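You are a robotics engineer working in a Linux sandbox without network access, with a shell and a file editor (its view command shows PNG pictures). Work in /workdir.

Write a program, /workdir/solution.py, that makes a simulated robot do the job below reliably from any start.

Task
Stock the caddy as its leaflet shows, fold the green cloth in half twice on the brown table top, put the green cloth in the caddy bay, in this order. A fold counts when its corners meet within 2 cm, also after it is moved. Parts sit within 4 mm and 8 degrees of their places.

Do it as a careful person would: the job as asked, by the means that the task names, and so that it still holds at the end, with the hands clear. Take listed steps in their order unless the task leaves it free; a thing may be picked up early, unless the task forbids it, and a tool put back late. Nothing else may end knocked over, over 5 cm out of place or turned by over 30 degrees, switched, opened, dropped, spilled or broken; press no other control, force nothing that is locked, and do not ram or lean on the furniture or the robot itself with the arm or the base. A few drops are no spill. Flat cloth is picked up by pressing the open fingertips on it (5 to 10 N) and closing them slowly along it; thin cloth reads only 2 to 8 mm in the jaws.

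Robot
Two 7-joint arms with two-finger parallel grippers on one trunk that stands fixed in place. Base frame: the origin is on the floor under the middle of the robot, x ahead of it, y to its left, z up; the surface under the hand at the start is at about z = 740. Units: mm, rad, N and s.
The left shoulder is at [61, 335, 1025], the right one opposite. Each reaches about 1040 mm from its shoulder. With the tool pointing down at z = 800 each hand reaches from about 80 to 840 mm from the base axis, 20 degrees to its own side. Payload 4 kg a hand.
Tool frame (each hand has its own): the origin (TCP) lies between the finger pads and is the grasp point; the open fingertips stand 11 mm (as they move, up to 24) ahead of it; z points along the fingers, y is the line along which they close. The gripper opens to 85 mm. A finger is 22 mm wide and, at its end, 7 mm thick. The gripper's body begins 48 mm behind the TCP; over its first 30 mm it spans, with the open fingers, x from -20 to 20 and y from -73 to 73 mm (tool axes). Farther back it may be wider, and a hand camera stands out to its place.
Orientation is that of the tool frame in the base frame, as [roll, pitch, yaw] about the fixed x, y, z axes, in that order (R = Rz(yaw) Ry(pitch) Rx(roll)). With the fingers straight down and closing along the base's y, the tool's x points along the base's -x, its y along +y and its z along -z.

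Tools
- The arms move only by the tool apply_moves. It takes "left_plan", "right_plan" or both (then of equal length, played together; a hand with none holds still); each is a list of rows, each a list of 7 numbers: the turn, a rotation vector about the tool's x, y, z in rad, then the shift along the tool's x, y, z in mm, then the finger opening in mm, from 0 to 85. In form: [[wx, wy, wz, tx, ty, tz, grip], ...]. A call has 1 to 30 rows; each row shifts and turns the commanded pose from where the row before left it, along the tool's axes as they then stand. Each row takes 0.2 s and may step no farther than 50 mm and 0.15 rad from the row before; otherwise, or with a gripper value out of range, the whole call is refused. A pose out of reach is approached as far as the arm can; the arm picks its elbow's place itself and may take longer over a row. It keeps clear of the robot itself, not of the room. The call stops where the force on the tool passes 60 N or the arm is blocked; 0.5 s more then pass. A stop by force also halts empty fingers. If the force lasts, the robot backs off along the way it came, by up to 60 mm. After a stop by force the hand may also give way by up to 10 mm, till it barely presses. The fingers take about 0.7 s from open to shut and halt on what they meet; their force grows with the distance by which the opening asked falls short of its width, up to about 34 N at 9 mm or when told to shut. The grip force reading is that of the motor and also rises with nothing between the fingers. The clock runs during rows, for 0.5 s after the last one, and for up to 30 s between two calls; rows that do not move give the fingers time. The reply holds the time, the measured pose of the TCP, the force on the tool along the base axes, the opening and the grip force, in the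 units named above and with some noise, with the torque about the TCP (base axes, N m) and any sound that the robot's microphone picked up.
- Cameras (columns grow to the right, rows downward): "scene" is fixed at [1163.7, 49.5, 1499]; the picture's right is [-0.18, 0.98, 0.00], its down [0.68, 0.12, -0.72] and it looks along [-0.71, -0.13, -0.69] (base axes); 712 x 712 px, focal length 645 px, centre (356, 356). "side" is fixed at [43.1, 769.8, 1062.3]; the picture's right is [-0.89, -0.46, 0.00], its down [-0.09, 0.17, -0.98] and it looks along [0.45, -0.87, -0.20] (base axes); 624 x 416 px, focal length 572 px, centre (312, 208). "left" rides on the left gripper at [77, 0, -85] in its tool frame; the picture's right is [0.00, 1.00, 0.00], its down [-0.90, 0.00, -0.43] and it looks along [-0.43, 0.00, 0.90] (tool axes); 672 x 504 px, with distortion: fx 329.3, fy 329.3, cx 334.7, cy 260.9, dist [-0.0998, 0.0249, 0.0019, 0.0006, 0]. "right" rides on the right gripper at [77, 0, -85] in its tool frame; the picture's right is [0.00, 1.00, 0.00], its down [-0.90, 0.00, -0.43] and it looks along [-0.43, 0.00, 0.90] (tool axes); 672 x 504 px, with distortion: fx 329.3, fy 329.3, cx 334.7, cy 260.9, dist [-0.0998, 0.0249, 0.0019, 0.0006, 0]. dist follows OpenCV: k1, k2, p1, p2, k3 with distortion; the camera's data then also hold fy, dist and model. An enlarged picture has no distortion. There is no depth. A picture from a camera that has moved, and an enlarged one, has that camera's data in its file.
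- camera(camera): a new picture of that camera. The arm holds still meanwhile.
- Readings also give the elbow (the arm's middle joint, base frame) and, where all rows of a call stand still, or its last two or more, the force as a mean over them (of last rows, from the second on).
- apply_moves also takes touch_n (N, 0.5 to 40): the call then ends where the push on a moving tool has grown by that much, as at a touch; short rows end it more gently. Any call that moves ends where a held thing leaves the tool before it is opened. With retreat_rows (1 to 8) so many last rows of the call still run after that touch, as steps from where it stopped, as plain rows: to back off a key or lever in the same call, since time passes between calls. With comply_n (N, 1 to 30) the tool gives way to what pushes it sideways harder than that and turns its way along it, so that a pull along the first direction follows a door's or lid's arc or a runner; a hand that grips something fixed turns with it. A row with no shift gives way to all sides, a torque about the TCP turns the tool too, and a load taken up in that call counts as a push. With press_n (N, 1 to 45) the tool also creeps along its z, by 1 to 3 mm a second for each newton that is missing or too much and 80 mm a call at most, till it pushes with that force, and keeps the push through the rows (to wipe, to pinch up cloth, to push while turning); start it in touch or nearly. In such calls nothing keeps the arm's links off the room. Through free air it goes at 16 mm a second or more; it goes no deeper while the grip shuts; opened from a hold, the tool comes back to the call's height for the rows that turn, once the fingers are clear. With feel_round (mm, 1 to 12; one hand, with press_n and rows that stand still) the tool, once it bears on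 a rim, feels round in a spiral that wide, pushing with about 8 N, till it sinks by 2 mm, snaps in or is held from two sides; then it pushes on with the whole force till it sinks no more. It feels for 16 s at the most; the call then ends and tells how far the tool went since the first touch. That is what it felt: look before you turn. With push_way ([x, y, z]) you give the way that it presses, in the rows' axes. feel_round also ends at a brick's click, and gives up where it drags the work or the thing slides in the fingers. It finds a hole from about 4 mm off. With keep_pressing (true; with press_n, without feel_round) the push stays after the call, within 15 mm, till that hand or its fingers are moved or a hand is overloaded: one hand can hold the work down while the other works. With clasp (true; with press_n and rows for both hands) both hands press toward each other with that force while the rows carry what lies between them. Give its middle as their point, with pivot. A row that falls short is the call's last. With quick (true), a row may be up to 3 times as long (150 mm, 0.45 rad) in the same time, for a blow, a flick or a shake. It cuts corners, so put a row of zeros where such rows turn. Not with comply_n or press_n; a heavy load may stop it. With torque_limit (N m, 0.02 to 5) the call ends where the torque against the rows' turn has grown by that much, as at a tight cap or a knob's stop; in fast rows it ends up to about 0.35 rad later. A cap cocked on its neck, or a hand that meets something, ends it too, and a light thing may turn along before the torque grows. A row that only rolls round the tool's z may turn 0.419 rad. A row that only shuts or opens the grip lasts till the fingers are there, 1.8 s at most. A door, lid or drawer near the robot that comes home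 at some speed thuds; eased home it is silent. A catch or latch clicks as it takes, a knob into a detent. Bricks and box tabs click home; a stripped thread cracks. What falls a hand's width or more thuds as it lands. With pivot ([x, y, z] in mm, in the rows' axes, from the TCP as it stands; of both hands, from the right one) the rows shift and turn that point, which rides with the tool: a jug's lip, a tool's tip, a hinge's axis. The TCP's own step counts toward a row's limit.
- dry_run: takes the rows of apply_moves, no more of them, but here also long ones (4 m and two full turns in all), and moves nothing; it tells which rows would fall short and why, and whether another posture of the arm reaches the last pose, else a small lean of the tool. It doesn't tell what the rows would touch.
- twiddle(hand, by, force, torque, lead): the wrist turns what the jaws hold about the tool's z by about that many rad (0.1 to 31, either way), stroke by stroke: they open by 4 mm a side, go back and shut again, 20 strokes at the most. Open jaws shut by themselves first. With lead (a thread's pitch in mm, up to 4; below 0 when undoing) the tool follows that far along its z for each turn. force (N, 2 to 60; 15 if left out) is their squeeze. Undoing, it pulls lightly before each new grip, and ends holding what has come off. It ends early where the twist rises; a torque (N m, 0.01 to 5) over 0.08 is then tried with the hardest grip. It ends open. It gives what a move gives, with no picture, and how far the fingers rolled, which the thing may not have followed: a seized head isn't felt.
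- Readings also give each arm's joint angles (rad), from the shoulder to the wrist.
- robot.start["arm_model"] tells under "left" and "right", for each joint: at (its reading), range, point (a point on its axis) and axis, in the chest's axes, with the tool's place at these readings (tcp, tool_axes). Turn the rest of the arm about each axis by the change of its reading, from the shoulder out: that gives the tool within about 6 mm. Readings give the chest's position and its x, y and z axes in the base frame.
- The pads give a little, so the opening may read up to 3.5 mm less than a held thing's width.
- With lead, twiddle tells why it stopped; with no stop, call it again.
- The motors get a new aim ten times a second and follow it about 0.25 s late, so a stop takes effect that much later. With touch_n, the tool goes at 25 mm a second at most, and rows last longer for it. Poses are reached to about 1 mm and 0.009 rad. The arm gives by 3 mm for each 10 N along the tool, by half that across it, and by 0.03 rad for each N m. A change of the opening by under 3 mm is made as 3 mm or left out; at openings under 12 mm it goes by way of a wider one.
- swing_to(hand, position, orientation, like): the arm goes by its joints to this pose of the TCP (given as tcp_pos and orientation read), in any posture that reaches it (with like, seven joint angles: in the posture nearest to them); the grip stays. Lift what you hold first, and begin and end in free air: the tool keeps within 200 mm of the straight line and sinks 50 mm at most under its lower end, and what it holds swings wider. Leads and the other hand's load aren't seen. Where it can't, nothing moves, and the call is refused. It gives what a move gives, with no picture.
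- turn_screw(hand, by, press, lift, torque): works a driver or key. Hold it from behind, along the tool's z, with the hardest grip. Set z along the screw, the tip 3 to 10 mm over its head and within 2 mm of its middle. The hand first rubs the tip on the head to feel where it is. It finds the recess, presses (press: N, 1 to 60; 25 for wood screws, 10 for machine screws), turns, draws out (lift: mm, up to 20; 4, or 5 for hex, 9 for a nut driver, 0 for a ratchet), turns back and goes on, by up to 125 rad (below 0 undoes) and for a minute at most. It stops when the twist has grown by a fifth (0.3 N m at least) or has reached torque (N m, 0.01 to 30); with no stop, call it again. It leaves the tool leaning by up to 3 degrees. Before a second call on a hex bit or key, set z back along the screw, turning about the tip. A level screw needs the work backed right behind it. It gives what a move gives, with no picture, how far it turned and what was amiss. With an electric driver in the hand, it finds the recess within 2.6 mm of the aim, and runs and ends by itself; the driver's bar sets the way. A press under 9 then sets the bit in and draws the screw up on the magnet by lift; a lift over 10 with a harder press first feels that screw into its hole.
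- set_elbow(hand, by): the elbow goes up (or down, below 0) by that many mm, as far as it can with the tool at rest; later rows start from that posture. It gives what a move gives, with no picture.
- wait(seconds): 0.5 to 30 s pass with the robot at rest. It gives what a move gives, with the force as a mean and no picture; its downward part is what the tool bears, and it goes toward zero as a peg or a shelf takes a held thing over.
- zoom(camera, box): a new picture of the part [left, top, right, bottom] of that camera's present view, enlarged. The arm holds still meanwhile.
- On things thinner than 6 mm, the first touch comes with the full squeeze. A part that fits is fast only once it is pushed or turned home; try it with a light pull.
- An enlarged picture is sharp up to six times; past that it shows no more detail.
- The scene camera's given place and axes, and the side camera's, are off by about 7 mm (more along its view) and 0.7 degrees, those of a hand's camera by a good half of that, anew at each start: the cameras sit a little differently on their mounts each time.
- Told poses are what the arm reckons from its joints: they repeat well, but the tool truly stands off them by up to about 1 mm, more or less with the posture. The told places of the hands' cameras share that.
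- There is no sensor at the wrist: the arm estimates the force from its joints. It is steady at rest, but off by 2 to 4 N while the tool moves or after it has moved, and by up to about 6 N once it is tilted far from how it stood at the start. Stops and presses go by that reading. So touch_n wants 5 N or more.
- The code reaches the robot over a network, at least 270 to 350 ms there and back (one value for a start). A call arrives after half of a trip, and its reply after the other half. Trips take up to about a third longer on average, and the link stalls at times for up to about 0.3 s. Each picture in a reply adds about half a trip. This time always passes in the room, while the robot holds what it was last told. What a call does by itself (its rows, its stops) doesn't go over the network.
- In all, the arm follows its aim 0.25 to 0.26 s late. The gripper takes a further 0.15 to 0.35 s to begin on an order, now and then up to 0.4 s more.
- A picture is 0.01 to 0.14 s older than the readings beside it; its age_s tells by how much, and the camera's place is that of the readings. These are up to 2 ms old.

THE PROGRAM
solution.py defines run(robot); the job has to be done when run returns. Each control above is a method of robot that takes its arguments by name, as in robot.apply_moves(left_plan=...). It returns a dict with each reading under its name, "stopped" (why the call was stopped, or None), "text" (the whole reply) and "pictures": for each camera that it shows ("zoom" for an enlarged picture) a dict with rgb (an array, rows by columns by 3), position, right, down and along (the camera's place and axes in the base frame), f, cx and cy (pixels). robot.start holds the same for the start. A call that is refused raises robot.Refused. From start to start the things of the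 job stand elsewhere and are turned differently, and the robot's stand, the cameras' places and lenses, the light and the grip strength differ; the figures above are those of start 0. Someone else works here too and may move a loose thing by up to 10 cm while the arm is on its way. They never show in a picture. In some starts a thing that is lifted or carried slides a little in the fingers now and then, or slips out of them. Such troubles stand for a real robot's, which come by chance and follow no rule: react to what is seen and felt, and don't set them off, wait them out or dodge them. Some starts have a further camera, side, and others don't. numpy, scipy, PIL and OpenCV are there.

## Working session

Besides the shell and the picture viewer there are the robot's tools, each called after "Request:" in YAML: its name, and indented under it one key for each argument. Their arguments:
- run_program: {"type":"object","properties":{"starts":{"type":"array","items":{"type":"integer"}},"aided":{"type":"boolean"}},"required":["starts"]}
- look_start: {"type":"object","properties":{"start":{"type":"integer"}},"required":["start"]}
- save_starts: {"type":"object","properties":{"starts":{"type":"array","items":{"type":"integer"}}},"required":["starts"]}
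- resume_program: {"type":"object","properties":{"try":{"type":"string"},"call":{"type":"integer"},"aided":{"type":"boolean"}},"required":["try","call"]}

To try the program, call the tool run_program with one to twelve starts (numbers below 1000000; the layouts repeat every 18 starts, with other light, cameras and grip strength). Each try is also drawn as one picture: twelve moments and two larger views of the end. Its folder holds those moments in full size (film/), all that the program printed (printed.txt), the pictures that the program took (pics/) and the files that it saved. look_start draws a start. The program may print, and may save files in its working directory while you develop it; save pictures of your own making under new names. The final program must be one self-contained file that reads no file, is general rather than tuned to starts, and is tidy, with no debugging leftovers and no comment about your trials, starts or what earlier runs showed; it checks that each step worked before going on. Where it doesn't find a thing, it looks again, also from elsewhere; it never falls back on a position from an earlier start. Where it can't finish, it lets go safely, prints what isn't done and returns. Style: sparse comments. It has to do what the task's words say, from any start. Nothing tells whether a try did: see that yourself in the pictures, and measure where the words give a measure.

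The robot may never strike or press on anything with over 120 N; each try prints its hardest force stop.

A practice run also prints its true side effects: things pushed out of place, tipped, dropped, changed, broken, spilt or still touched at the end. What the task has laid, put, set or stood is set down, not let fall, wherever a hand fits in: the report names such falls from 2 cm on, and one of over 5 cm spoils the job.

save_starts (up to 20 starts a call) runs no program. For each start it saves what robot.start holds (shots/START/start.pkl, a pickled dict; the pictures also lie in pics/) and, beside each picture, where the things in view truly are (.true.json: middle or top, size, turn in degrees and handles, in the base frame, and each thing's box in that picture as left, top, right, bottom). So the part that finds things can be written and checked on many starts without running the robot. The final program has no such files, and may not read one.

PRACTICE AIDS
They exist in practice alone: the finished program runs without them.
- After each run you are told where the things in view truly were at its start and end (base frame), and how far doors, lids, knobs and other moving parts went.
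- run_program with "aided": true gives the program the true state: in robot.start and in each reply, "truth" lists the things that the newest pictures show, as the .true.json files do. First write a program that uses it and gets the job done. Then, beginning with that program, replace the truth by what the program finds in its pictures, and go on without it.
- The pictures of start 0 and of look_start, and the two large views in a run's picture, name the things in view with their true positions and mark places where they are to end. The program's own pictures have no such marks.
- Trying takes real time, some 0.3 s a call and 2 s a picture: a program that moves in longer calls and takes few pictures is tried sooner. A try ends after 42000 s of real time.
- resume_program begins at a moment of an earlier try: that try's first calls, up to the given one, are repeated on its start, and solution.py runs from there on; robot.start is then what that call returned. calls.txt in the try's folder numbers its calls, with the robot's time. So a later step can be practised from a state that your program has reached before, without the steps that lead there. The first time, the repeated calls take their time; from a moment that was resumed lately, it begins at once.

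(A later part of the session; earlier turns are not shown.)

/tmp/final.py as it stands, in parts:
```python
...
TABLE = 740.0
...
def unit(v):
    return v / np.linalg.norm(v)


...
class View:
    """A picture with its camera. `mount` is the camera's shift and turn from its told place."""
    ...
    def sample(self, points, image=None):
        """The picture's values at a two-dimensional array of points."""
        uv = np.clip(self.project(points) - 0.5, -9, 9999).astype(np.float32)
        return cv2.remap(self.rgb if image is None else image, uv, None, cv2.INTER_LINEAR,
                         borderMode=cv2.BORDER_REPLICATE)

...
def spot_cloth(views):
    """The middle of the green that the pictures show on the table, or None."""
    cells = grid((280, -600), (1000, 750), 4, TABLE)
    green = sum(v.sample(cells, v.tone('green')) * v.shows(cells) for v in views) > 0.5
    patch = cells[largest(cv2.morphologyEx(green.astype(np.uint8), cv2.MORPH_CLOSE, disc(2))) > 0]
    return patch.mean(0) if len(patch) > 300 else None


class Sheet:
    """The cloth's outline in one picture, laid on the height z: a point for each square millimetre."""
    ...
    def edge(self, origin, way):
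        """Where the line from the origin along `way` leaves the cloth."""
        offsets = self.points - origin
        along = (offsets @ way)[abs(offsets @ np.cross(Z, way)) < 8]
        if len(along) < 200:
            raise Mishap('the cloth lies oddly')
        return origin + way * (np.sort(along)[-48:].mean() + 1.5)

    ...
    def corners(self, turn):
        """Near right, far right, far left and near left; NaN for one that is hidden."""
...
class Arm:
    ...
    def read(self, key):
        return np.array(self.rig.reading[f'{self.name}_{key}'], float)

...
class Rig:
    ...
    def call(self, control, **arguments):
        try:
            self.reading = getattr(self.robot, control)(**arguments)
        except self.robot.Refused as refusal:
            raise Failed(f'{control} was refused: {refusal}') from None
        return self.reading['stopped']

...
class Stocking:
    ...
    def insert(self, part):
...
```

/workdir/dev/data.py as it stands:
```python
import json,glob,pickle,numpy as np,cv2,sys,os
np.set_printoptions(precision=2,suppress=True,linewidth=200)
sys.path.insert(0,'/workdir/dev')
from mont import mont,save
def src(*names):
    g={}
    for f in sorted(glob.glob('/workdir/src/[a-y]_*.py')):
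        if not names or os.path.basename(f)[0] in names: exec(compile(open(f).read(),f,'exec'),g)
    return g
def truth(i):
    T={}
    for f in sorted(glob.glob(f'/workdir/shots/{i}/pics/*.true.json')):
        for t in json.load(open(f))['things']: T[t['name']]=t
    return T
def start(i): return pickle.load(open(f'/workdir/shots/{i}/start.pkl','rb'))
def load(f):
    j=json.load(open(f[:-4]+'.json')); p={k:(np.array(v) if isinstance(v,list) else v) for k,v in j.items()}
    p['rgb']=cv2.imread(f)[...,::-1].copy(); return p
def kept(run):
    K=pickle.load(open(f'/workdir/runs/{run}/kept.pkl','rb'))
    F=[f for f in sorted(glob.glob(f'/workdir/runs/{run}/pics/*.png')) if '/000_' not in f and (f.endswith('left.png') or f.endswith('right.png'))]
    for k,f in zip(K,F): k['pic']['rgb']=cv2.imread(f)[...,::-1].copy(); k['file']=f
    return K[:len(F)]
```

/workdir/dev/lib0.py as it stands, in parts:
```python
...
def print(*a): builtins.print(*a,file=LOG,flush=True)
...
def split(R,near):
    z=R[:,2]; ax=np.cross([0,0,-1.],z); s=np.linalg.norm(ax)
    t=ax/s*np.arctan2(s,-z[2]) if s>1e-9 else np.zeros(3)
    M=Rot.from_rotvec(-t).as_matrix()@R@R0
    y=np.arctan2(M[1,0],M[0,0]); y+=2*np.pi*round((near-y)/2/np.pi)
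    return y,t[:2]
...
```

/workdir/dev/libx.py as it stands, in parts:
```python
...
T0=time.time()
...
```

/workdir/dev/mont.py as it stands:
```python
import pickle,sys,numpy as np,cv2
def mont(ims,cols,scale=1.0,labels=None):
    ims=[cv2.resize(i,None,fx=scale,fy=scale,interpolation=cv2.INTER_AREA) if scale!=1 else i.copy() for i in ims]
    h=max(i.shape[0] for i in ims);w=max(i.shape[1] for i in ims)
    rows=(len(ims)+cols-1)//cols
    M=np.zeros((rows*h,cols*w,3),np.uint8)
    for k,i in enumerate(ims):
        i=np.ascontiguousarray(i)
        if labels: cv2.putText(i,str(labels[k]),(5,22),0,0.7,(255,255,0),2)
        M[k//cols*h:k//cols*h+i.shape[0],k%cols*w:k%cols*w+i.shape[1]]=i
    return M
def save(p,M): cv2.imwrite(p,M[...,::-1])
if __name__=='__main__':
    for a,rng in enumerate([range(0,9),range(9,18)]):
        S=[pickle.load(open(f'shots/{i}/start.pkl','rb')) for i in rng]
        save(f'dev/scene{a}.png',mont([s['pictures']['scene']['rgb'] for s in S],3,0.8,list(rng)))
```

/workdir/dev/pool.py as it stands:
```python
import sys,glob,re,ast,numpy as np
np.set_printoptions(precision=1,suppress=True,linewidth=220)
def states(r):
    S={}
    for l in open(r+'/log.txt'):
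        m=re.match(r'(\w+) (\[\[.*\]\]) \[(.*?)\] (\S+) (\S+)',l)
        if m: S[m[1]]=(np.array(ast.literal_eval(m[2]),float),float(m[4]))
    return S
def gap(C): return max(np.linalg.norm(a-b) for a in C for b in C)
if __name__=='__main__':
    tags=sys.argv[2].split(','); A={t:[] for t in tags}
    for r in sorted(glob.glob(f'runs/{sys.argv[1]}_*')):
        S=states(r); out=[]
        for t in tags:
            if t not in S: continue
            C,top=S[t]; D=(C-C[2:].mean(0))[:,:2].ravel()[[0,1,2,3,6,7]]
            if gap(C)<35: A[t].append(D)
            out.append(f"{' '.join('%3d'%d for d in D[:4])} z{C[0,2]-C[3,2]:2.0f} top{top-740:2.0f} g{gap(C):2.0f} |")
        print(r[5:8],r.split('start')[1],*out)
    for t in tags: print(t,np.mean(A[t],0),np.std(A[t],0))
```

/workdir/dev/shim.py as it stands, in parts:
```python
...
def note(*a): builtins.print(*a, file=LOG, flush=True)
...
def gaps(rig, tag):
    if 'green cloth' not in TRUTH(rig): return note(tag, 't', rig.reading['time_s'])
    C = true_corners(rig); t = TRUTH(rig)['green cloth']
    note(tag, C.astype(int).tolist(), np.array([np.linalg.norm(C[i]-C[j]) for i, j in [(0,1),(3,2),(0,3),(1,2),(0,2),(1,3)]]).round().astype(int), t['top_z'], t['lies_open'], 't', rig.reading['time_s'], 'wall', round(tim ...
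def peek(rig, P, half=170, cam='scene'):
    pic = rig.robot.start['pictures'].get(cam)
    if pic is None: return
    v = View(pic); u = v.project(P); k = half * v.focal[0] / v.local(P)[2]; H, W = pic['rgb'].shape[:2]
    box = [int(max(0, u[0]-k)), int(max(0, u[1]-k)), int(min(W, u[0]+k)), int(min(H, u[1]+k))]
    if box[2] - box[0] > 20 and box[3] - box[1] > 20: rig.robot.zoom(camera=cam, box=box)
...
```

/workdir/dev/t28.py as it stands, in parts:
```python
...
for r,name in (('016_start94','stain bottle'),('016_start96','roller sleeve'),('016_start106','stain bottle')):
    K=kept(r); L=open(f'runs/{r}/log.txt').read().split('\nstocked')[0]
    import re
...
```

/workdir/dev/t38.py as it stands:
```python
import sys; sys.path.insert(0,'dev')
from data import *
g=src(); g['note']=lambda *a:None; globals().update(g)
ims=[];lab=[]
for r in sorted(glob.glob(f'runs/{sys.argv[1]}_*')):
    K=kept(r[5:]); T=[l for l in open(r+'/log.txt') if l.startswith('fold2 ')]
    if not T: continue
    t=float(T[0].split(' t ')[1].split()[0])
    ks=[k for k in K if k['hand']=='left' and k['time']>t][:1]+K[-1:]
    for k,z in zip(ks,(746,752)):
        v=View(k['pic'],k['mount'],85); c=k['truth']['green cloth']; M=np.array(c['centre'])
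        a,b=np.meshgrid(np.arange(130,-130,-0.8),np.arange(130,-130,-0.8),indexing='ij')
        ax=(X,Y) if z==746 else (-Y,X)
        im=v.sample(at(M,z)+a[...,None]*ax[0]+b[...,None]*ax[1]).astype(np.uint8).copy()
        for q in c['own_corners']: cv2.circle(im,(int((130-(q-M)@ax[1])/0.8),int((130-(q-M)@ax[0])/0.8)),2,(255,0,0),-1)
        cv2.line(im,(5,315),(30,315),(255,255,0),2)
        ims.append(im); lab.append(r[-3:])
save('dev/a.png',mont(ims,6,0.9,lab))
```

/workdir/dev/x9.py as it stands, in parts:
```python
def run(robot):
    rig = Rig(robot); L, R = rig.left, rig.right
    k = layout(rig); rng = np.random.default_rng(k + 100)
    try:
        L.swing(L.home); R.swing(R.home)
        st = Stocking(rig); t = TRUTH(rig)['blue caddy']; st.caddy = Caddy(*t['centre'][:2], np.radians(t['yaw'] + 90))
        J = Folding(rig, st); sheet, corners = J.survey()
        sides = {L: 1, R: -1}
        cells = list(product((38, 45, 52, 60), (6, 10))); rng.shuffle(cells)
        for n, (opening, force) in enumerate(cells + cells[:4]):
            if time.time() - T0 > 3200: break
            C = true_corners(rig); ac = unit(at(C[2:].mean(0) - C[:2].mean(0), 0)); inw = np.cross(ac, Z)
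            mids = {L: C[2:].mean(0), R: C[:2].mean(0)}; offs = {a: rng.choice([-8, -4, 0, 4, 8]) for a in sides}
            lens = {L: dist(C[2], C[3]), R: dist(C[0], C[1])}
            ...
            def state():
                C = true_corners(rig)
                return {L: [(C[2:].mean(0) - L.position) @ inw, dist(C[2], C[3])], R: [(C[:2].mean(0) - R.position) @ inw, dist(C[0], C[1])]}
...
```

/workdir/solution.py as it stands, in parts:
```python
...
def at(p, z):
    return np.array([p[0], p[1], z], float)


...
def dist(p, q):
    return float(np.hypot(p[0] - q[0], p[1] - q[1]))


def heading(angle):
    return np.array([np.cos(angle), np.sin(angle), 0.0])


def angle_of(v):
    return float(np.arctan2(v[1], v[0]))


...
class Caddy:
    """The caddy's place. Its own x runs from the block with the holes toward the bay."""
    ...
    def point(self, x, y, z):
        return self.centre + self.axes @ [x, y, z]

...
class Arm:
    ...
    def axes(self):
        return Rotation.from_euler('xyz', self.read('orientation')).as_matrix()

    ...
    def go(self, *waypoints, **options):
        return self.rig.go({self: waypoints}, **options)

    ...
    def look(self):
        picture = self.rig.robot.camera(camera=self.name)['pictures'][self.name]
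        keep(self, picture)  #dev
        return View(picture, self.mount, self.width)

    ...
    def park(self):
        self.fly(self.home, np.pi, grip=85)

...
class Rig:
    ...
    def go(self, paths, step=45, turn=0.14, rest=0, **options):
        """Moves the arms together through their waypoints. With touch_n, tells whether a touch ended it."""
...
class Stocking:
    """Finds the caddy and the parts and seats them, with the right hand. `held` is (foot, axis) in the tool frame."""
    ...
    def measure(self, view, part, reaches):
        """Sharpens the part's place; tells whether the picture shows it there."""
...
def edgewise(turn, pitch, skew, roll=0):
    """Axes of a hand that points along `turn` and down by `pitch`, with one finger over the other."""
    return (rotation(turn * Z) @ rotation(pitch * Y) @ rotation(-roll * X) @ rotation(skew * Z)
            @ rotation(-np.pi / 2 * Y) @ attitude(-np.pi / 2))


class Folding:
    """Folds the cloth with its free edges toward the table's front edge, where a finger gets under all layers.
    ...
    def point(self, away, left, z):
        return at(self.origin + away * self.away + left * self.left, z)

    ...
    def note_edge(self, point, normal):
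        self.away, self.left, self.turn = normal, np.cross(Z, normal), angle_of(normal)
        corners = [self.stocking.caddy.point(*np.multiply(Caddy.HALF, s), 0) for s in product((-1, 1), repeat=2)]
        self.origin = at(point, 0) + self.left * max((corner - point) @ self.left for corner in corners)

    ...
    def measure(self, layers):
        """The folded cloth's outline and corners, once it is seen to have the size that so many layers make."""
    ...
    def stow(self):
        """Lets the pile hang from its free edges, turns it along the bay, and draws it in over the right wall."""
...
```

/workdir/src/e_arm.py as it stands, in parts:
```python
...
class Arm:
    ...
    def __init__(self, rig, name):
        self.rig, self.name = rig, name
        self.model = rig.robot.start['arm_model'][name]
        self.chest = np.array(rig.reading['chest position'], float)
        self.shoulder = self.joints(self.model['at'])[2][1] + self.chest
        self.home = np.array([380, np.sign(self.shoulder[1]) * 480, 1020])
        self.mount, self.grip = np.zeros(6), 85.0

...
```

View /workdir/dev/a.png

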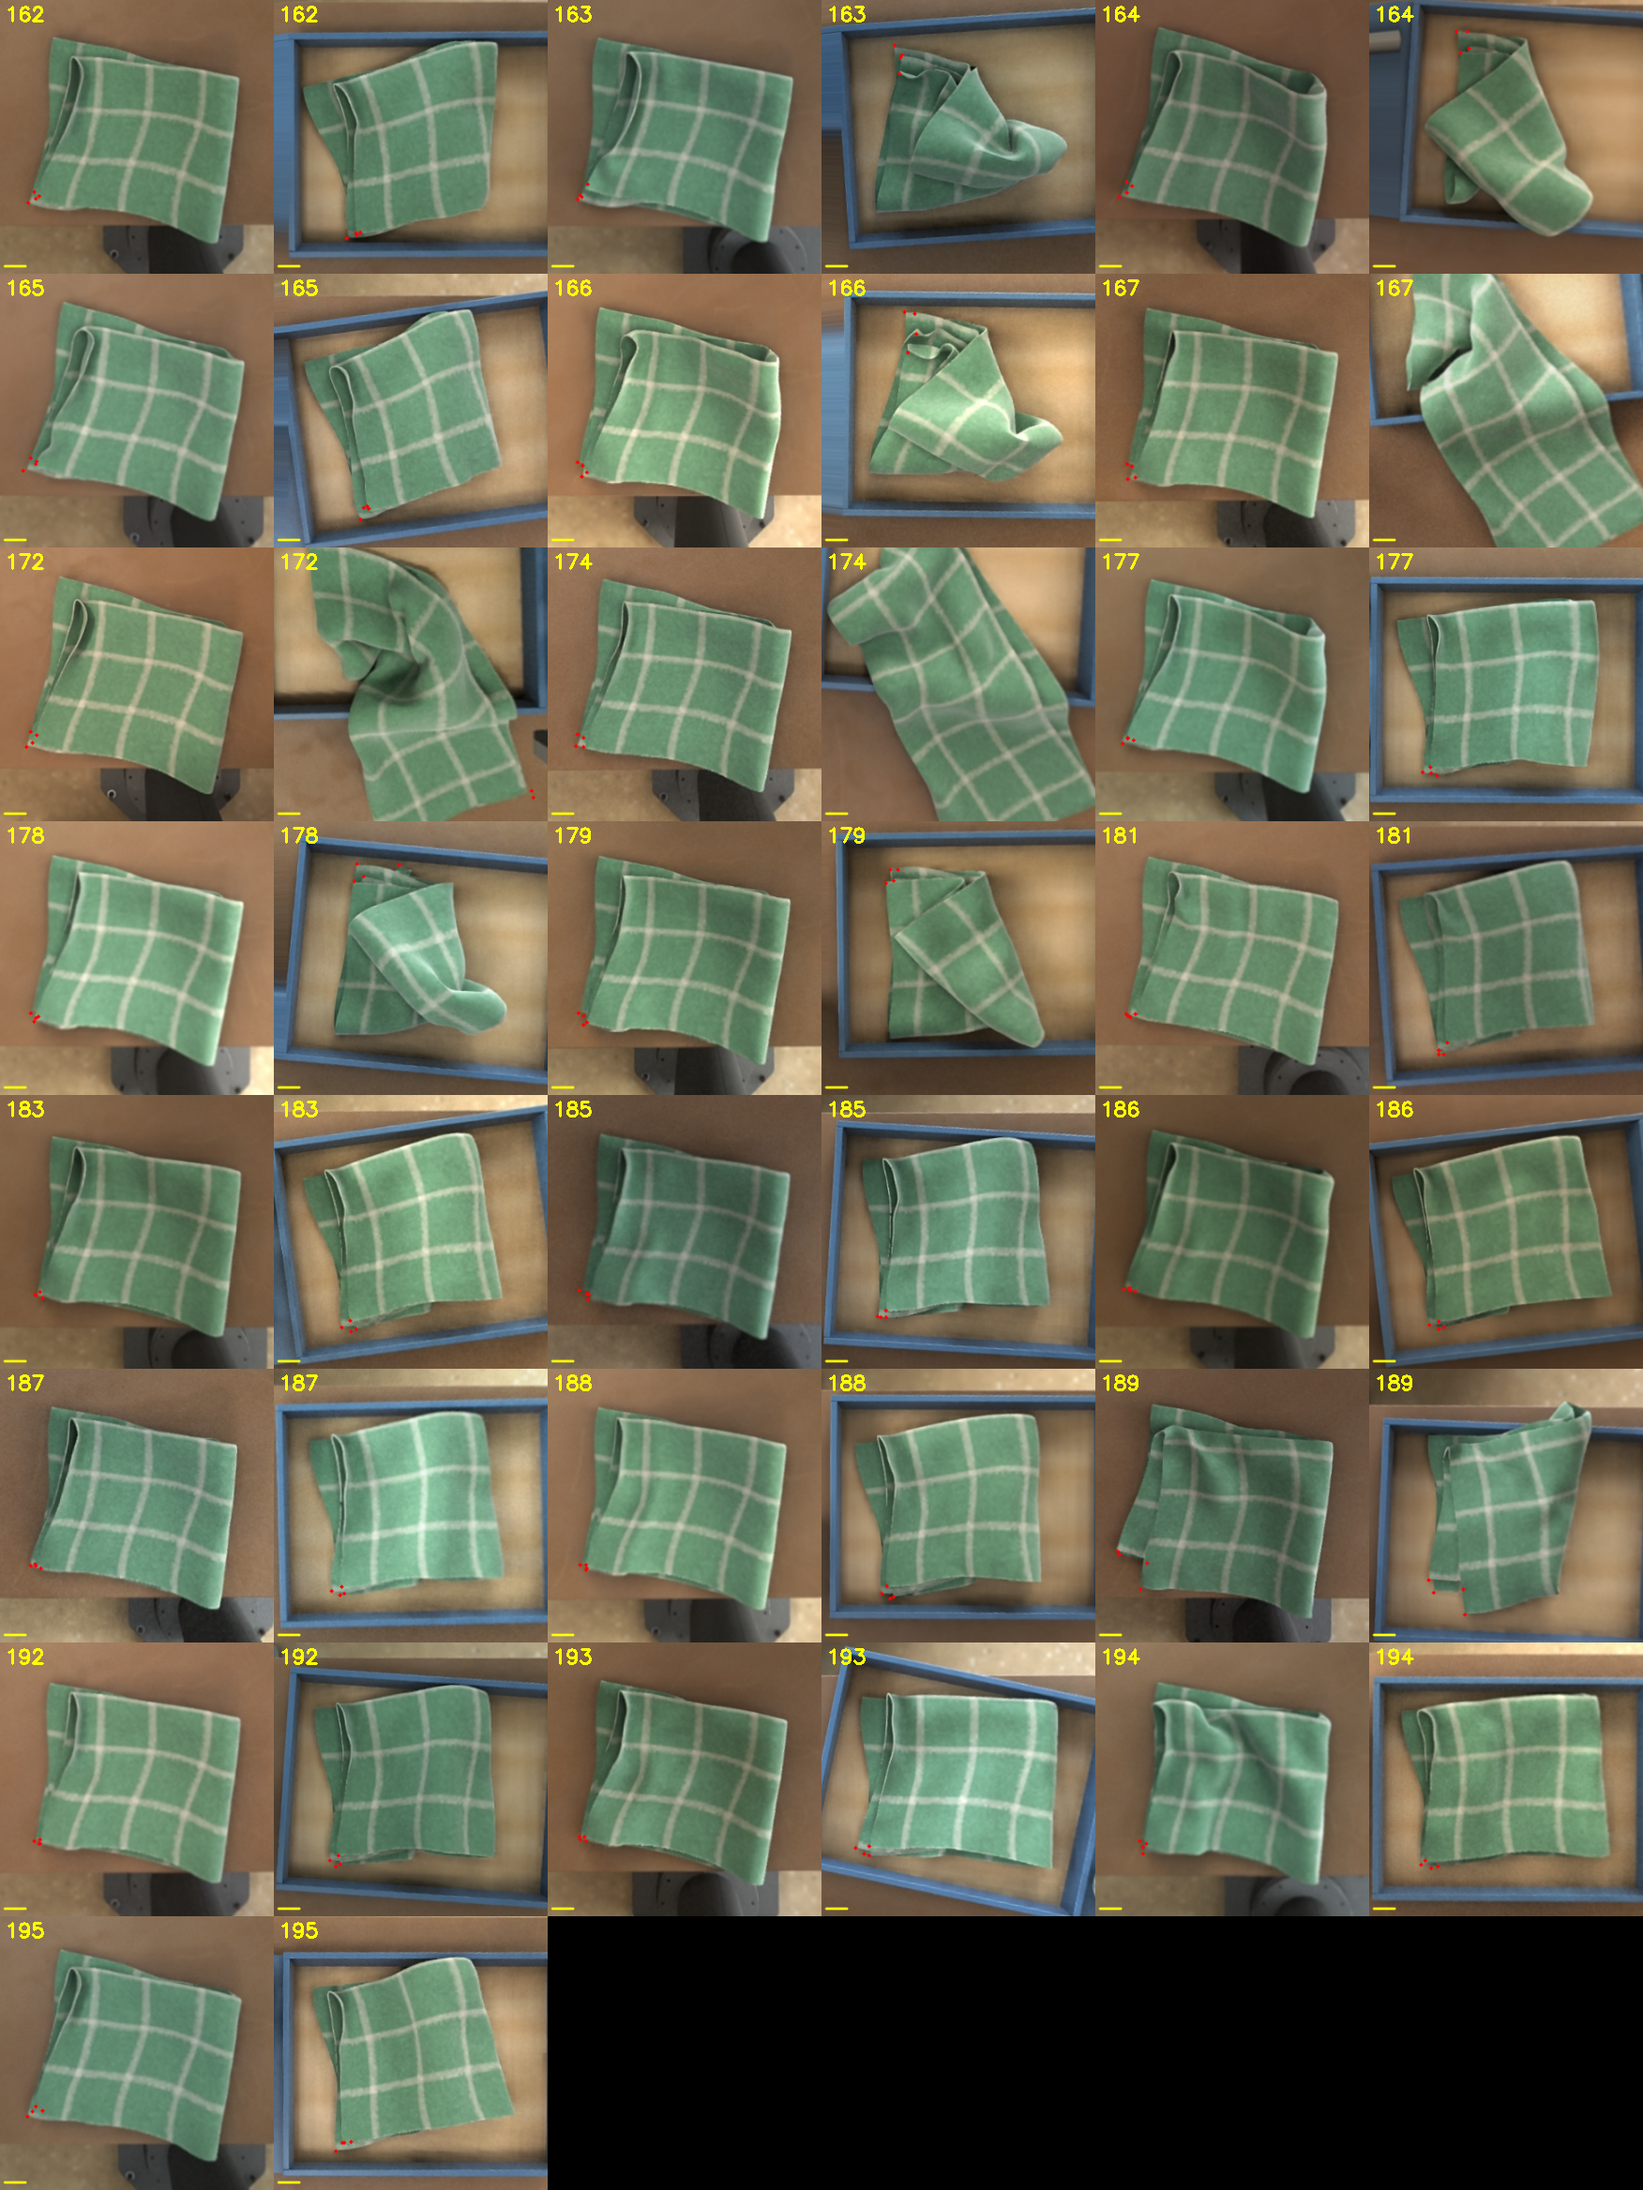

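```bash
cd /workdir && cat > dev/mkstate.py <<'E'
# state just after the fold-2 pinch, for resume_program experiments
import sys,re; sys.path.insert(0,'dev')
from data import *
g=src(); g['note']=lambda *a:None; globals().update(g)
S={}
for r in sys.argv[1:]:
    L=open(f'runs/{r}/log.txt').read().splitlines(); K=kept(r)
    tc=float([l for l in L if l.startswith('clamped')][0].split(' t ')[1].split()[0])
    td=float([l for l in L if l.startswith('down')][0].split(' t ')[1].split()[0])
    calls=[(int(l.split()[0]),float(l.split()[1]),l.split()[3]) for l in open(f'runs/{r}/calls.txt') if l[0].isdigit()]
    after=[c for c in calls if tc<c[1]<=td]
    e=[np.array(x.split(),float) for x in re.findall(r'\[(.*?)\]',[l for l in L if l.startswith('  edge')][0])]
    k=[k for k in K if k['hand']=='left' and k['time']<tc][-1]; kr=[k for k in K if k['hand']=='right'][-1]
    turn=round(e[1][1]/57/0.006)*0.006
    v=View(k['pic'],k['mount'],85); sheet=Sheet(v,spot_cloth([v]),TABLE+4); corners=sheet.corners(turn)
    across,middle=unit(corners[3]-corners[0]),(corners[0]+corners[3])/2; inward=np.cross(across,Z)
    ends={d:(sheet.edge(middle+d*inward,-across)).round(2).tolist() for d in (108,120)}
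    t=k['truth']['blue caddy']; call=after[4]
    S[r[-3:]]=dict(time=call[1],corners=corners.round(2).tolist(),ends=ends,edge=e[0].tolist(),turn=turn,caddy=[*t['centre'][:2],float(np.radians(t['yaw']+90))],
        mounts=[k['mount'].round(5).tolist(),kr['mount'].round(5).tolist()],model=start(int(r.split('start')[1])%18)['arm_model'])
    print(r,after)
open('dev/state.py','w').write('STATES='+repr(S)+'\n')
E
python3 dev/mkstate.py 025_start219 025_start224 023_start194 025_start225 025_start223 025_start222 025_start216 025_start221; head -5 runs/025_start219/calls.txt; python3 -c "
import pickle; s=pickle.load(open('shots/3/start.pkl','rb')); print(s.keys())"
```

```text
025_start219 [(90, 187.8, 'camera'), (91, 190.5, 'apply_moves'), (92, 191.9, 'apply_moves'), (93, 195.3, 'apply_moves'), (94, 196.3, 'apply_moves'), (95, 203.2, 'apply_moves'), (96, 205.0, 'apply_moves')]
025_start224 [(89, 182.2, 'camera'), (90, 185.0, 'apply_moves'), (91, 186.4, 'apply_moves'), (92, 189.9, 'apply_moves'), (93, 190.9, 'apply_moves'), (94, 197.8, 'apply_moves'), (95, 198.8, 'apply_moves')]
023_start194 [(89, 185.8, 'camera'), (90, 188.5, 'apply_moves'), (91, 189.9, 'apply_moves'), (92, 193.4, 'apply_moves'), (93, 194.5, 'apply_moves'), (94, 201.3, 'apply_moves'), (95, 203.7, 'apply_moves')]
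025_start225 [(89, 178.3, 'camera'), (90, 180.9, 'apply_moves'), (91, 182.3, 'apply_moves'), (92, 186.2, 'apply_moves'), (93, 187.2, 'apply_moves'), (94, 193.9, 'apply_moves'), (95, 194.9, 'apply_moves')]
025_start223 [(91, 187.8, 'camera'), (92, 190.5, 'apply_moves'), (93, 191.9, 'apply_moves'), (94, 195.9, 'apply_moves'), (95, 196.8, 'apply_moves'), (96, 203.7, 'apply_moves'), (97, 205.5, 'apply_moves')]
025_start222 [(89, 185.9, 'camera'), (90, 188.7, 'apply_moves'), (91, 190.2, 'apply_moves'), (92, 193.6, 'apply_moves'), (93, 194.7, 'apply_moves'), (94, 201.5, 'apply_moves'), (95, 202.5, 'apply_moves')]
025_start216 [(91, 196.8, 'camera'), (92, 199.4, 'apply_moves'), (93, 200.9, 'apply_moves'), (94, 204.8, 'apply_moves'), (95, 205.9, 'apply_moves'), (96, 212.7, 'apply_moves'), (97, 213.8, 'apply_moves')]
025_start221 [(89, 178.5, 'camera'), (90, 181.1, 'apply_moves'), (91, 182.4, 'apply_moves'), (92, 186.3, 'apply_moves'), (93, 187.3, 'apply_moves'), (94, 194.2, 'apply_moves'), (95, 195.9, 'apply_moves')]
1 11.2 s swing_to
2 15.6 s swing_to
3 17.3 s apply_moves
4 17.7 s camera
5 21.5 s apply_moves
dict_keys(['stopped', 'text', 'time_s', 'left_tcp_pos', 'left_orientation', 'left_contact_force', 'left_moment', 'left_grip_width', 'left_finger_force', 'left_joint angles', 'left_elbow', 'right_tcp_pos', 'right_orientation', 'right_contact_force', 'right_moment', 'right_grip_width', 'right_finger_force', 'right_joint angles', 'right_elbow', 'chest position', 'chest axes', 'pictures', 'arm_model'])
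```

```bash
cd /workdir && cat > dev/x10.py <<'E'
def restore(robot):
    s = robot.start
    name = min(STATES, key=lambda k: 100 * abs(STATES[k]['time'] - s['time_s']) + dist(STATES[k]['ends'][108], s['left_tcp_pos']))
    S = STATES[name]; s.setdefault('arm_model', S['model'])
    s['pictures'] = {'scene': robot.camera(camera='scene')['pictures']['scene']}
    rig = Rig(robot); L, R = rig.left, rig.right; L.grip = R.grip = 0
    L.mount[:], R.mount[:] = S['mounts']
    st = Stocking(rig); st.caddy = Caddy(*S['caddy'])
    for p in st.parts: p.seated, p.foot = True, st.caddy.point(*p.seat)
    J = Folding(rig, st); J.note_edge(np.array(S['edge']), heading(S['turn'])); J.two_layers = 2.4
    return name, S, rig, J

def run(robot):
    name, S, rig, J = restore(robot); left, right = rig.left, rig.right
    V = {**BASE, **VARS.get(name, {})}; note('VAR', name, V)
    try:
        corners = np.array(S['corners'])
        across, middle = unit(corners[3] - corners[0]), (corners[0] + corners[3]) / 2
        inward = np.cross(across, Z)
        turn, skew = angle_of(inward), -0.42 if corners[3][1] < 230 else -0.55
        held = np.array(S['ends'][108]) + 41 * across
        tip = right.position + 24 * right.axes[:, 2]
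        J.place = corners[3] + 76 * inward - 91 * across
        paths = {left: [], right: []}
        for share, z, lean, roll in V['path']:
            shifts = [share * ((2 * (middle - p) @ across + extra) * across + d * inward) for p, extra, d in ((held, *V['L']), (tip, *V['R']))]
            paths[left].append(dict(tip=at(held + shifts[0], 743 + z), lean=lean * across))
            paths[right].append(dict(tip=at(tip + shifts[1], 745 + 1.12 * z), axes=edgewise(turn, 0.45 + 0.2 * np.sin(roll), skew, roll)))
        def show():
            if V['show']: peek(rig, at(middle + 76 * inward + 60 * across, 780), 170); right.look()
        for a, b in V['legs']:
            rig.go({arm: p[a:b] for arm, p in paths.items()}, step=20); show()
        gaps(rig, 'down')
        left.go(dict(grip=V['open'])); show()
        left.go(*[dict(by=a * across + z * Z) for a, z in V['out']], step=15); show()
        right.go(dict(grip=16, by=2 * Z), rest=2)
        right.go(dict(by=-38 * right.axes[:, 2]), step=10)
        gaps(rig, 'fold2'); right.look()
        up = J.point(-10, 70 - J.origin[1], 880)
        right.go(dict(by=60 * Z), *[dict(tip=up, axes=edgewise(turn, 1.35 - 0.17 * k, 0, 0.7 * k)) for k in (3, 2, 1, 0)])
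        if V['stow']: right.park()
        J.measure(4)
        if V['stow']: J.stow()
    except Exception as e:
        import traceback; note('ERR', repr(e), traceback.format_exc())
    note('wall', time.time() - T0)
BASE = dict(L=(8, 6), R=(0, 6), open=20, out=((35, 15), (10, 100)), show=False, stow=False, legs=((0, 7),),
            path=((0.05, 27, -0.05, 0.25), (0.225, 82, 0, 0.9), (0.425, 118, 0, 1.5), (0.575, 118, 0.24, 2), (0.8, 75, 0.48, 2.6), (0.96, 27, 0.6, 3), (1, 14, 0.6, np.pi)))
E
cat > dev/bx.sh <<'E'
#!/bin/bash
cd /workdir; cat src/[a-y]_*.py dev/shim.py dev/state.py dev/x10.py > solution.py; cat >> solution.py; python3 -c "compile(open('solution.py').read(),'s','exec')"
E
chmod +x dev/bx.sh; dev/bx.sh <<'E'
VARS = {}
BASE.update(show=True, legs=((0, 2), (2, 4), (4, 5), (5, 7)))
E
```

```text
(no output)
```

Request:
resume_program:
  try: "025_start224"
  call: 93
  aided: true

```text
start 224: the program ran to its end; ended at 230 s after 27 calls; force stops 0; side effects: none; picture: runs/026_start224/film.png
truly, at the start (base frame, mm): blue caddy middle [557.0, -333.0, 773.0], turned -90.0 degrees; filler tub middle [455.0, -171.0, 761.0], turned -71.0 degrees; roller sleeve middle [569.0, -161.0, 778.0], turned -18.0 degrees; stain bottle middle [690.0, -114.0, 773.0], turned -45.0 degrees; green cloth middle [534.0, 130.0, 741.0], its own corners [[397.0, -77.0, 741.0], [700.0, -40.0, 741.0], [663.0, 323.0, 741.0], [361.0, 286.0, 741.0]], 100% lying open; brown table top top [680.0, 225.0, 740.0], turned -90.0 degrees; caddy bay top [592.0, -333.0, 746.0], turned -90.0 degrees; leaflet middle [844.0, -114.0, 873.0], turned -90.0 degrees
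truly, at the end (base frame, mm): blue caddy middle [557.0, -333.0, 773.0], turned -90.0 degrees; filler tub middle [429.0, -272.0, 767.0], turned -100.0 degrees; roller sleeve middle [429.0, -339.0, 800.0], turned -33.0 degrees; stain bottle middle [429.0, -396.0, 779.0], turned -90.0 degrees; green cloth middle [419.0, 92.0, 747.0], its own corners [[347.0, 175.0, 741.0], [352.0, 177.0, 746.0], [360.0, 177.0, 741.0], [357.0, 170.0, 742.0]], 25% lying open; brown table top top [680.0, 225.0, 740.0], turned -90.0 degrees; caddy bay top [592.0, -333.0, 746.0], turned -90.0 degrees; white mailer right inner wall middle [490.0, 387.0, 741.0], turned to 0.0 degrees (shut 90.0, open 0.0); white mailer right wall top middle [490.0, 419.0, 741.0], turned to 0.0 degrees (shut 90.0, open 0.0); white mailer right front ear middle [405.0, 460.0, 741.0], turned to -0.0 degrees (shut 90.0, open 0.0); white mailer right outer wall middle [490.0, 452.0, 741.0], turned to -0.0 degrees (shut 90.0, open 0.0)
truly, parts that move: white mailer right front ear turns from 90 (shut) to 0 (open) degrees: -0 at the start, -0 to -0 on the way, -0 at the end; white mailer front wall turns from 90 (shut) to 0 (open) degrees: 0 at the start, 0 to 0 on the way, 0 at the end; white mailer right outer wall turns from 90 (shut) to 0 (open) degrees: -0 at the start, -0 to -0 on the way, -0 at the end; white mailer right wall top turns from 90 (shut) to 0 (open) degrees: 0 at the start, 0 to 0 on the way, 0 at the end; white mailer right inner wall turns from 90 (shut) to 0 (open) degrees: 0 at the start, 0 to 0 on the way, 0 at the end; white mailer right back ear turns from 90 (shut) to 0 (open) degrees: 0 at the start, 0 to 0 on the way, 0 at the end; white mailer left front ear turns from 90 (shut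) to 0 (open) degrees: -0 at the start, -0 to -0 on the way, -0 at the end; white mailer back wall turns from 90 (shut) to 0 (open) degrees: -0 at the start, -0 to -0 on the way, -0 at the end
```

Request:
resume_program:
  try: "025_start225"
  call: 93
  aided: true

```text
start 225: the program ran to its end; ended at 223 s after 27 calls; force stops 0; side effects: none; picture: runs/027_start225/film.png
truly, at the start (base frame, mm): blue caddy middle [604.0, -321.0, 773.0], turned -92.0 degrees; filler tub middle [782.0, -122.0, 761.0], turned 38.0 degrees; roller sleeve middle [479.0, -118.0, 778.0], turned 3.0 degrees; stain bottle middle [594.0, -117.0, 773.0], turned 131.0 degrees; green cloth middle [594.0, 123.0, 741.0], its own corners [[485.0, -100.0, 741.0], [780.0, -24.0, 741.0], [697.0, 331.0, 741.0], [402.0, 255.0, 741.0]], 100% lying open; brown table top top [730.0, 225.0, 740.0], turned -90.0 degrees; caddy bay top [639.0, -322.0, 746.0], turned -92.0 degrees
truly, at the end (base frame, mm): blue caddy middle [604.0, -321.0, 773.0], turned -92.0 degrees; filler tub middle [479.0, -257.0, 767.0], turned -8.0 degrees; roller sleeve middle [477.0, -324.0, 800.0], turned -28.0 degrees; stain bottle middle [474.0, -379.0, 779.0], turned -155.0 degrees; green cloth middle [474.0, 105.0, 746.0], its own corners [[414.0, 200.0, 742.0], [419.0, 199.0, 747.0], [418.0, 201.0, 741.0], [415.0, 195.0, 742.0]], 26% lying open; brown table top top [730.0, 225.0, 740.0], turned -90.0 degrees; caddy bay top [639.0, -322.0, 746.0], turned -92.0 degrees; white mailer right inner wall middle [540.0, 387.0, 741.0], turned to 0.0 degrees (shut 90.0, open 0.0); white mailer right wall top middle [540.0, 419.0, 741.0], turned to 0.0 degrees (shut 90.0, open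 0.0); white mailer right front ear middle [455.0, 460.0, 741.0], turned to -0.0 degrees (shut 90.0, open 0.0); white mailer right outer wall middle [540.0, 452.0, 741.0], turned to -0.0 degrees (shut 90.0, open 0.0)
truly, parts that move: white mailer right front ear turns from 90 (shut) to 0 (open) degrees: -0 at the start, -0 to -0 on the way, -0 at the end; white mailer front wall turns from 90 (shut) to 0 (open) degrees: 0 at the start, 0 to 0 on the way, 0 at the end; white mailer right outer wall turns from 90 (shut) to 0 (open) degrees: -0 at the start, -0 to -0 on the way, -0 at the end; white mailer right wall top turns from 90 (shut) to 0 (open) degrees: 0 at the start, 0 to 0 on the way, 0 at the end; white mailer right inner wall turns from 90 (shut) to 0 (open) degrees: 0 at the start, 0 to 0 on the way, 0 at the end; white mailer left front ear turns from 90 (shut) to 0 (open) degrees: -0 at the start, -0 to -0 on the way, -0 at the end; white mailer right back ear turns from 90 (shut) to 0 (open) degrees: 0 at the start, 0 to 0 on the way, 0 at the end; white mailer back wall turns from 90 (shut) to 0 (open) degrees: -0 at the start, -0 to -0 on the way, -0 at the end
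```

```bash
cd /workdir; cat runs/02[67]_*/log.txt | cut -c1-200; ls runs/026_start224/pics | grep png | tr '\n' ' '; python3 - <<'E'
import sys; sys.path.insert(0,'dev')
from data import *
ims=[]
for r in ('026_start224','027_start225'):
    F=sorted(glob.glob(f'runs/{r}/pics/*zoom.png'))[-6:]
    ims+=[cv2.resize(load(f)['rgb'],(300,300)) for f in F]
    F=sorted(glob.glob(f'runs/{r}/pics/*right.png'))[-7:-1]
    ims+=[cv2.resize(load(f)['rgb'][:,84:588],(300,300)) for f in F]
save('dev/a.png',mont(ims,6))
E
```

```text
VAR 224 {'L': (8, 6), 'R': (0, 6), 'open': 20, 'out': ((35, 15), (10, 100)), 'show': True, 'stow': False, 'legs': ((0, 2), (2, 4), (4, 5), (5, 7)), 'path': ((0.05, 27, -0.05, 0.25), (0.225, 82, 0, 0.9
down [[366, 175, 770], [369, 174, 771], [367, 176, 742], [363, 169, 742]] [ 3  8 29 29 28 30] 775.0 0.25 t 204.6 wall 1228
fold2 [[347, 175, 741], [352, 177, 746], [360, 177, 741], [357, 170, 742]] [ 7  8 11  9 13  9] 773.0 0.25 t 216.4 wall 1343
seen 4 26848 [-12.8 236.2 154.5 240.6 178.2 402.1  16.3 410.1]
wall 1372.6555309295654
VAR 225 {'L': (8, 6), 'R': (0, 6), 'open': 20, 'out': ((35, 15), (10, 100)), 'show': True, 'stow': False, 'legs': ((0, 2), (2, 4), (4, 5), (5, 7)), 'path': ((0.05, 27, -0.05, 0.25), (0.225, 82, 0, 0.9
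down [[421, 195, 768], [423, 194, 769], [419, 201, 741], [415, 195, 742]] [ 2  7 27 29 28 28] 776.0 0.27 t 200.1 wall 1480
fold2 [[414, 200, 742], [419, 199, 747], [418, 201, 741], [415, 195, 742]] [7 7 5 6 4 8] 778.0 0.26 t 210.4 wall 1654
seen 4 27526 [-12.3 237.9 149.7 225.9 185.5 401.   31.9 414.7]
wall 1688.565239906311
119_scene.png 121_zoom.png 122_right.png 124_zoom.png 125_right.png 127_zoom.png 129_right.png 131_zoom.png 132_right.png 134_zoom.png 135_right.png 137_zoom.png 139_right.png 142_right.png 148_left.png 
```

View /workdir/dev/a.png

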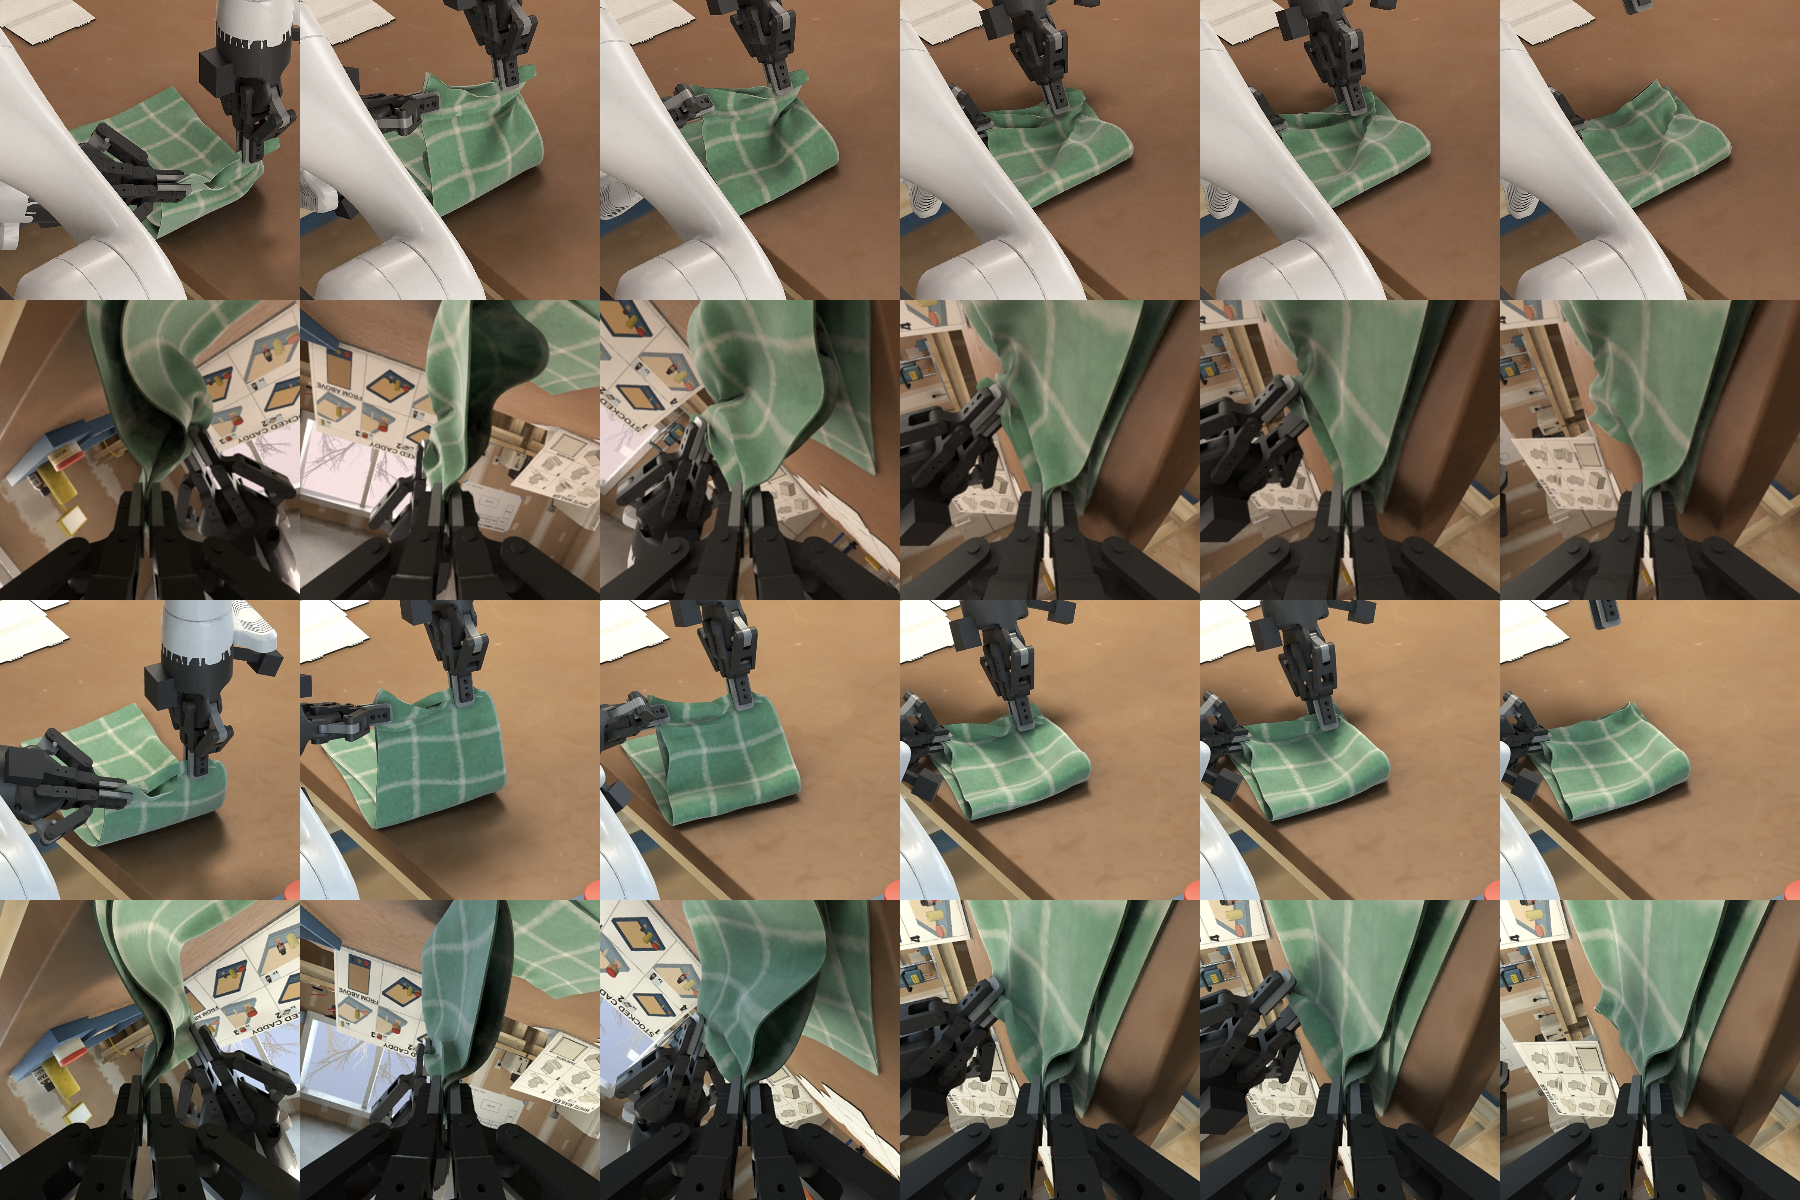

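```bash
cd /workdir; dev/bx.sh <<'E'
def run(robot):
    name, S, rig, J = restore(robot); left, right = rig.left, rig.right
    P = left.position + 24 * left.axes[:, 2]
    peek(rig, P, 90); left.look(); robot.zoom(camera='left', box=[185, 150, 485, 450])
    rig.go({left: [dict(by=15 * Z)], right: [dict(by=15 * Z)]})
    peek(rig, P, 90); left.look(); robot.zoom(camera='left', box=[185, 150, 485, 450])
    note(time.time() - T0)
E
python3 - <<'E'
import sys,re; sys.path.insert(0,'dev')
from data import *
g=src(); g['note']=lambda *a:None; globals().update(g)
ims=[];lab=[]
for r in sorted(glob.glob('runs/02[35]_*')):
    L=open(r+'/log.txt').read().splitlines(); K=kept(r[5:])
    c=[l for l in L if l.startswith('clamped')]
    if not c: continue
    tc=float(c[0].split(' t ')[1].split()[0]); k=[k for k in K if k['hand']=='left' and k['time']<tc][-1]
    p=[l for l in L if l.startswith('pinch left')][1]; P=np.array(re.search(r'\[(.*?)\]',p)[1].split(),float)
    C=np.array(k['truth']['green cloth']['own_corners']); ac=unit(at(C[3]-C[0],0)); inw=np.cross(ac,Z)
    v=View(k['pic'],k['mount'],85)
    a,b=np.meshgrid(np.arange(175,-15,-0.6),np.arange(120,-25,-0.6),indexing='ij')
    im=v.sample(at(C[0],745)+a[...,None]*inw+b[...,None]*ac).astype(np.uint8).copy()
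    px=lambda q:(int((120-(q-C[0])@ac)/0.6),int((175-(q-C[0])@inw)/0.6))
    cv2.line(im,px(P+11*inw),px(P-11*inw),(255,0,0),2)
    ims.append(im); lab.append(r[-3:]+' '+p.split(' w ')[1].split()[0]); print(r[-3:],(P-C[0])@inw,(P-C[0])@ac,p[10:],k['truth']['green cloth']['top_z'])
save('dev/a.png',mont(ims,8,0.95,lab))
E
```

```text
181 111.51183308922388 52.95291381105559  [518.7  -7.1 765.4] F [-1.4 -3.4  9.2] w 10.1 23.6 756.0
183 107.06128497129548 53.569872692541125  [464.3 -59.4 766.1] F [-5.4 -3.1 10.1] w 6.0 28.0 755.0
185 111.38759189528494 54.35774435873382  [469.6 -22.  766. ] F [-2.5 -3.2  8.9] w 7.2 20.3 755.0
186 108.71013794583959 56.36848328451395  [ 417.7 -149.9  765.5] F [-4.5 -2.5  8.5] w 5.2 9.3 755.0
187 108.53699686544526 57.56014516512551  [417.4 -30.7 765.5] F [-6.8 -1.2  9.1] w 4.3 26.1 755.0
188 108.88801836824044 54.1724049294263  [ 418.2 -142.1  765.6] F [-2.6 -3.3 10.1] w 6.5 20.8 755.0
189 108.52479111492812 53.98721805632533  [ 477.8 -134.1  766.7] F [-2.8 -1.8  8.4] w 6.0 16.8 760.0
192 108.92280235193903 54.56943400659774  [ 418.2 -117.4  765.9] F [-3.4 -3.9 10.3] w 6.5 21.8 755.0
193 109.63735052335888 54.44861219735668  [ 468.  -164.   766.2] F [-2.2 -3.1  9.3] w 8.0 14.3 755.0
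194 111.19048314799971 53.14956685914182  [519.4 -75.8 765.9] F [-1.6 -1.2 10.1] w 7.1 37.3 755.0
195 109.79439911244557 56.060056399695235  [417.5 -63.7 765.7] F [-6.1 -0.6 10.4] w 4.1 42.1 755.0
216 110.61661272709294 56.97723219659186  [ 416.8 -113.   765.9] F [-3.8  1.  11. ] w 4.5 27.1 755.0
217 112.94027345757236 54.05242484226569  [521.1 -10.6 766.1] F [-2.9 -4.4 10.1] w 6.3 16.0 757.0
218 112.01920010743719 52.47360105129005  [ 419.3 -140.3  766.1] F [ 0.  -2.8 10.1] w 8.1 20.5 755.0
219 109.87875195556887 55.550246342267165  [469.4 -59.9 765.9] F [-4.5 -3.  10.6] w 5.6 25.6 755.0
220 109.7582157870988 56.273742253671536  [ 417.6 -168.8  765.6] F [-4.2 -2.6 10.4] w 4.6 36.6 755.0
221 110.53924101378784 56.46880728416108  [469.2 -20.1 765.7] F [-3.2 -4.2  9.6] w 7.6 19.8 755.0
222 110.96067170272649 53.92234541708803  [ 419.3 -152.   765.8] F [-2.2 -3.9  9.8] w 8.1 19.1 755.0
223 109.1049647766258 58.37839207353386  [417.2 -28.3 765.4] F [-2.1 -2.2  9.1] w 4.4 26.1 755.0
224 108.62162786189722 55.20318795714171  [ 417.8 -144.1  766.1] F [-4.4 -3.4  9.9] w 4.8 39.6 755.0
225 110.6164588854177 58.23992637058101  [ 469.  -120.7  765.3] F [-3.8  0.7  9.6] w 3.1 29.9 755.0
226 112.43131252534971 51.7117004538349  [ 419.3 -126.1  765.7] F [-3.  -3.8  9.1] w 8.0 17.9 755.0
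227 111.15251489866667 51.61403328264212  [ 417.3 -167.   766.8] F [-4.1 -1.5 11. ] w 5.9 12.3 755.0
```

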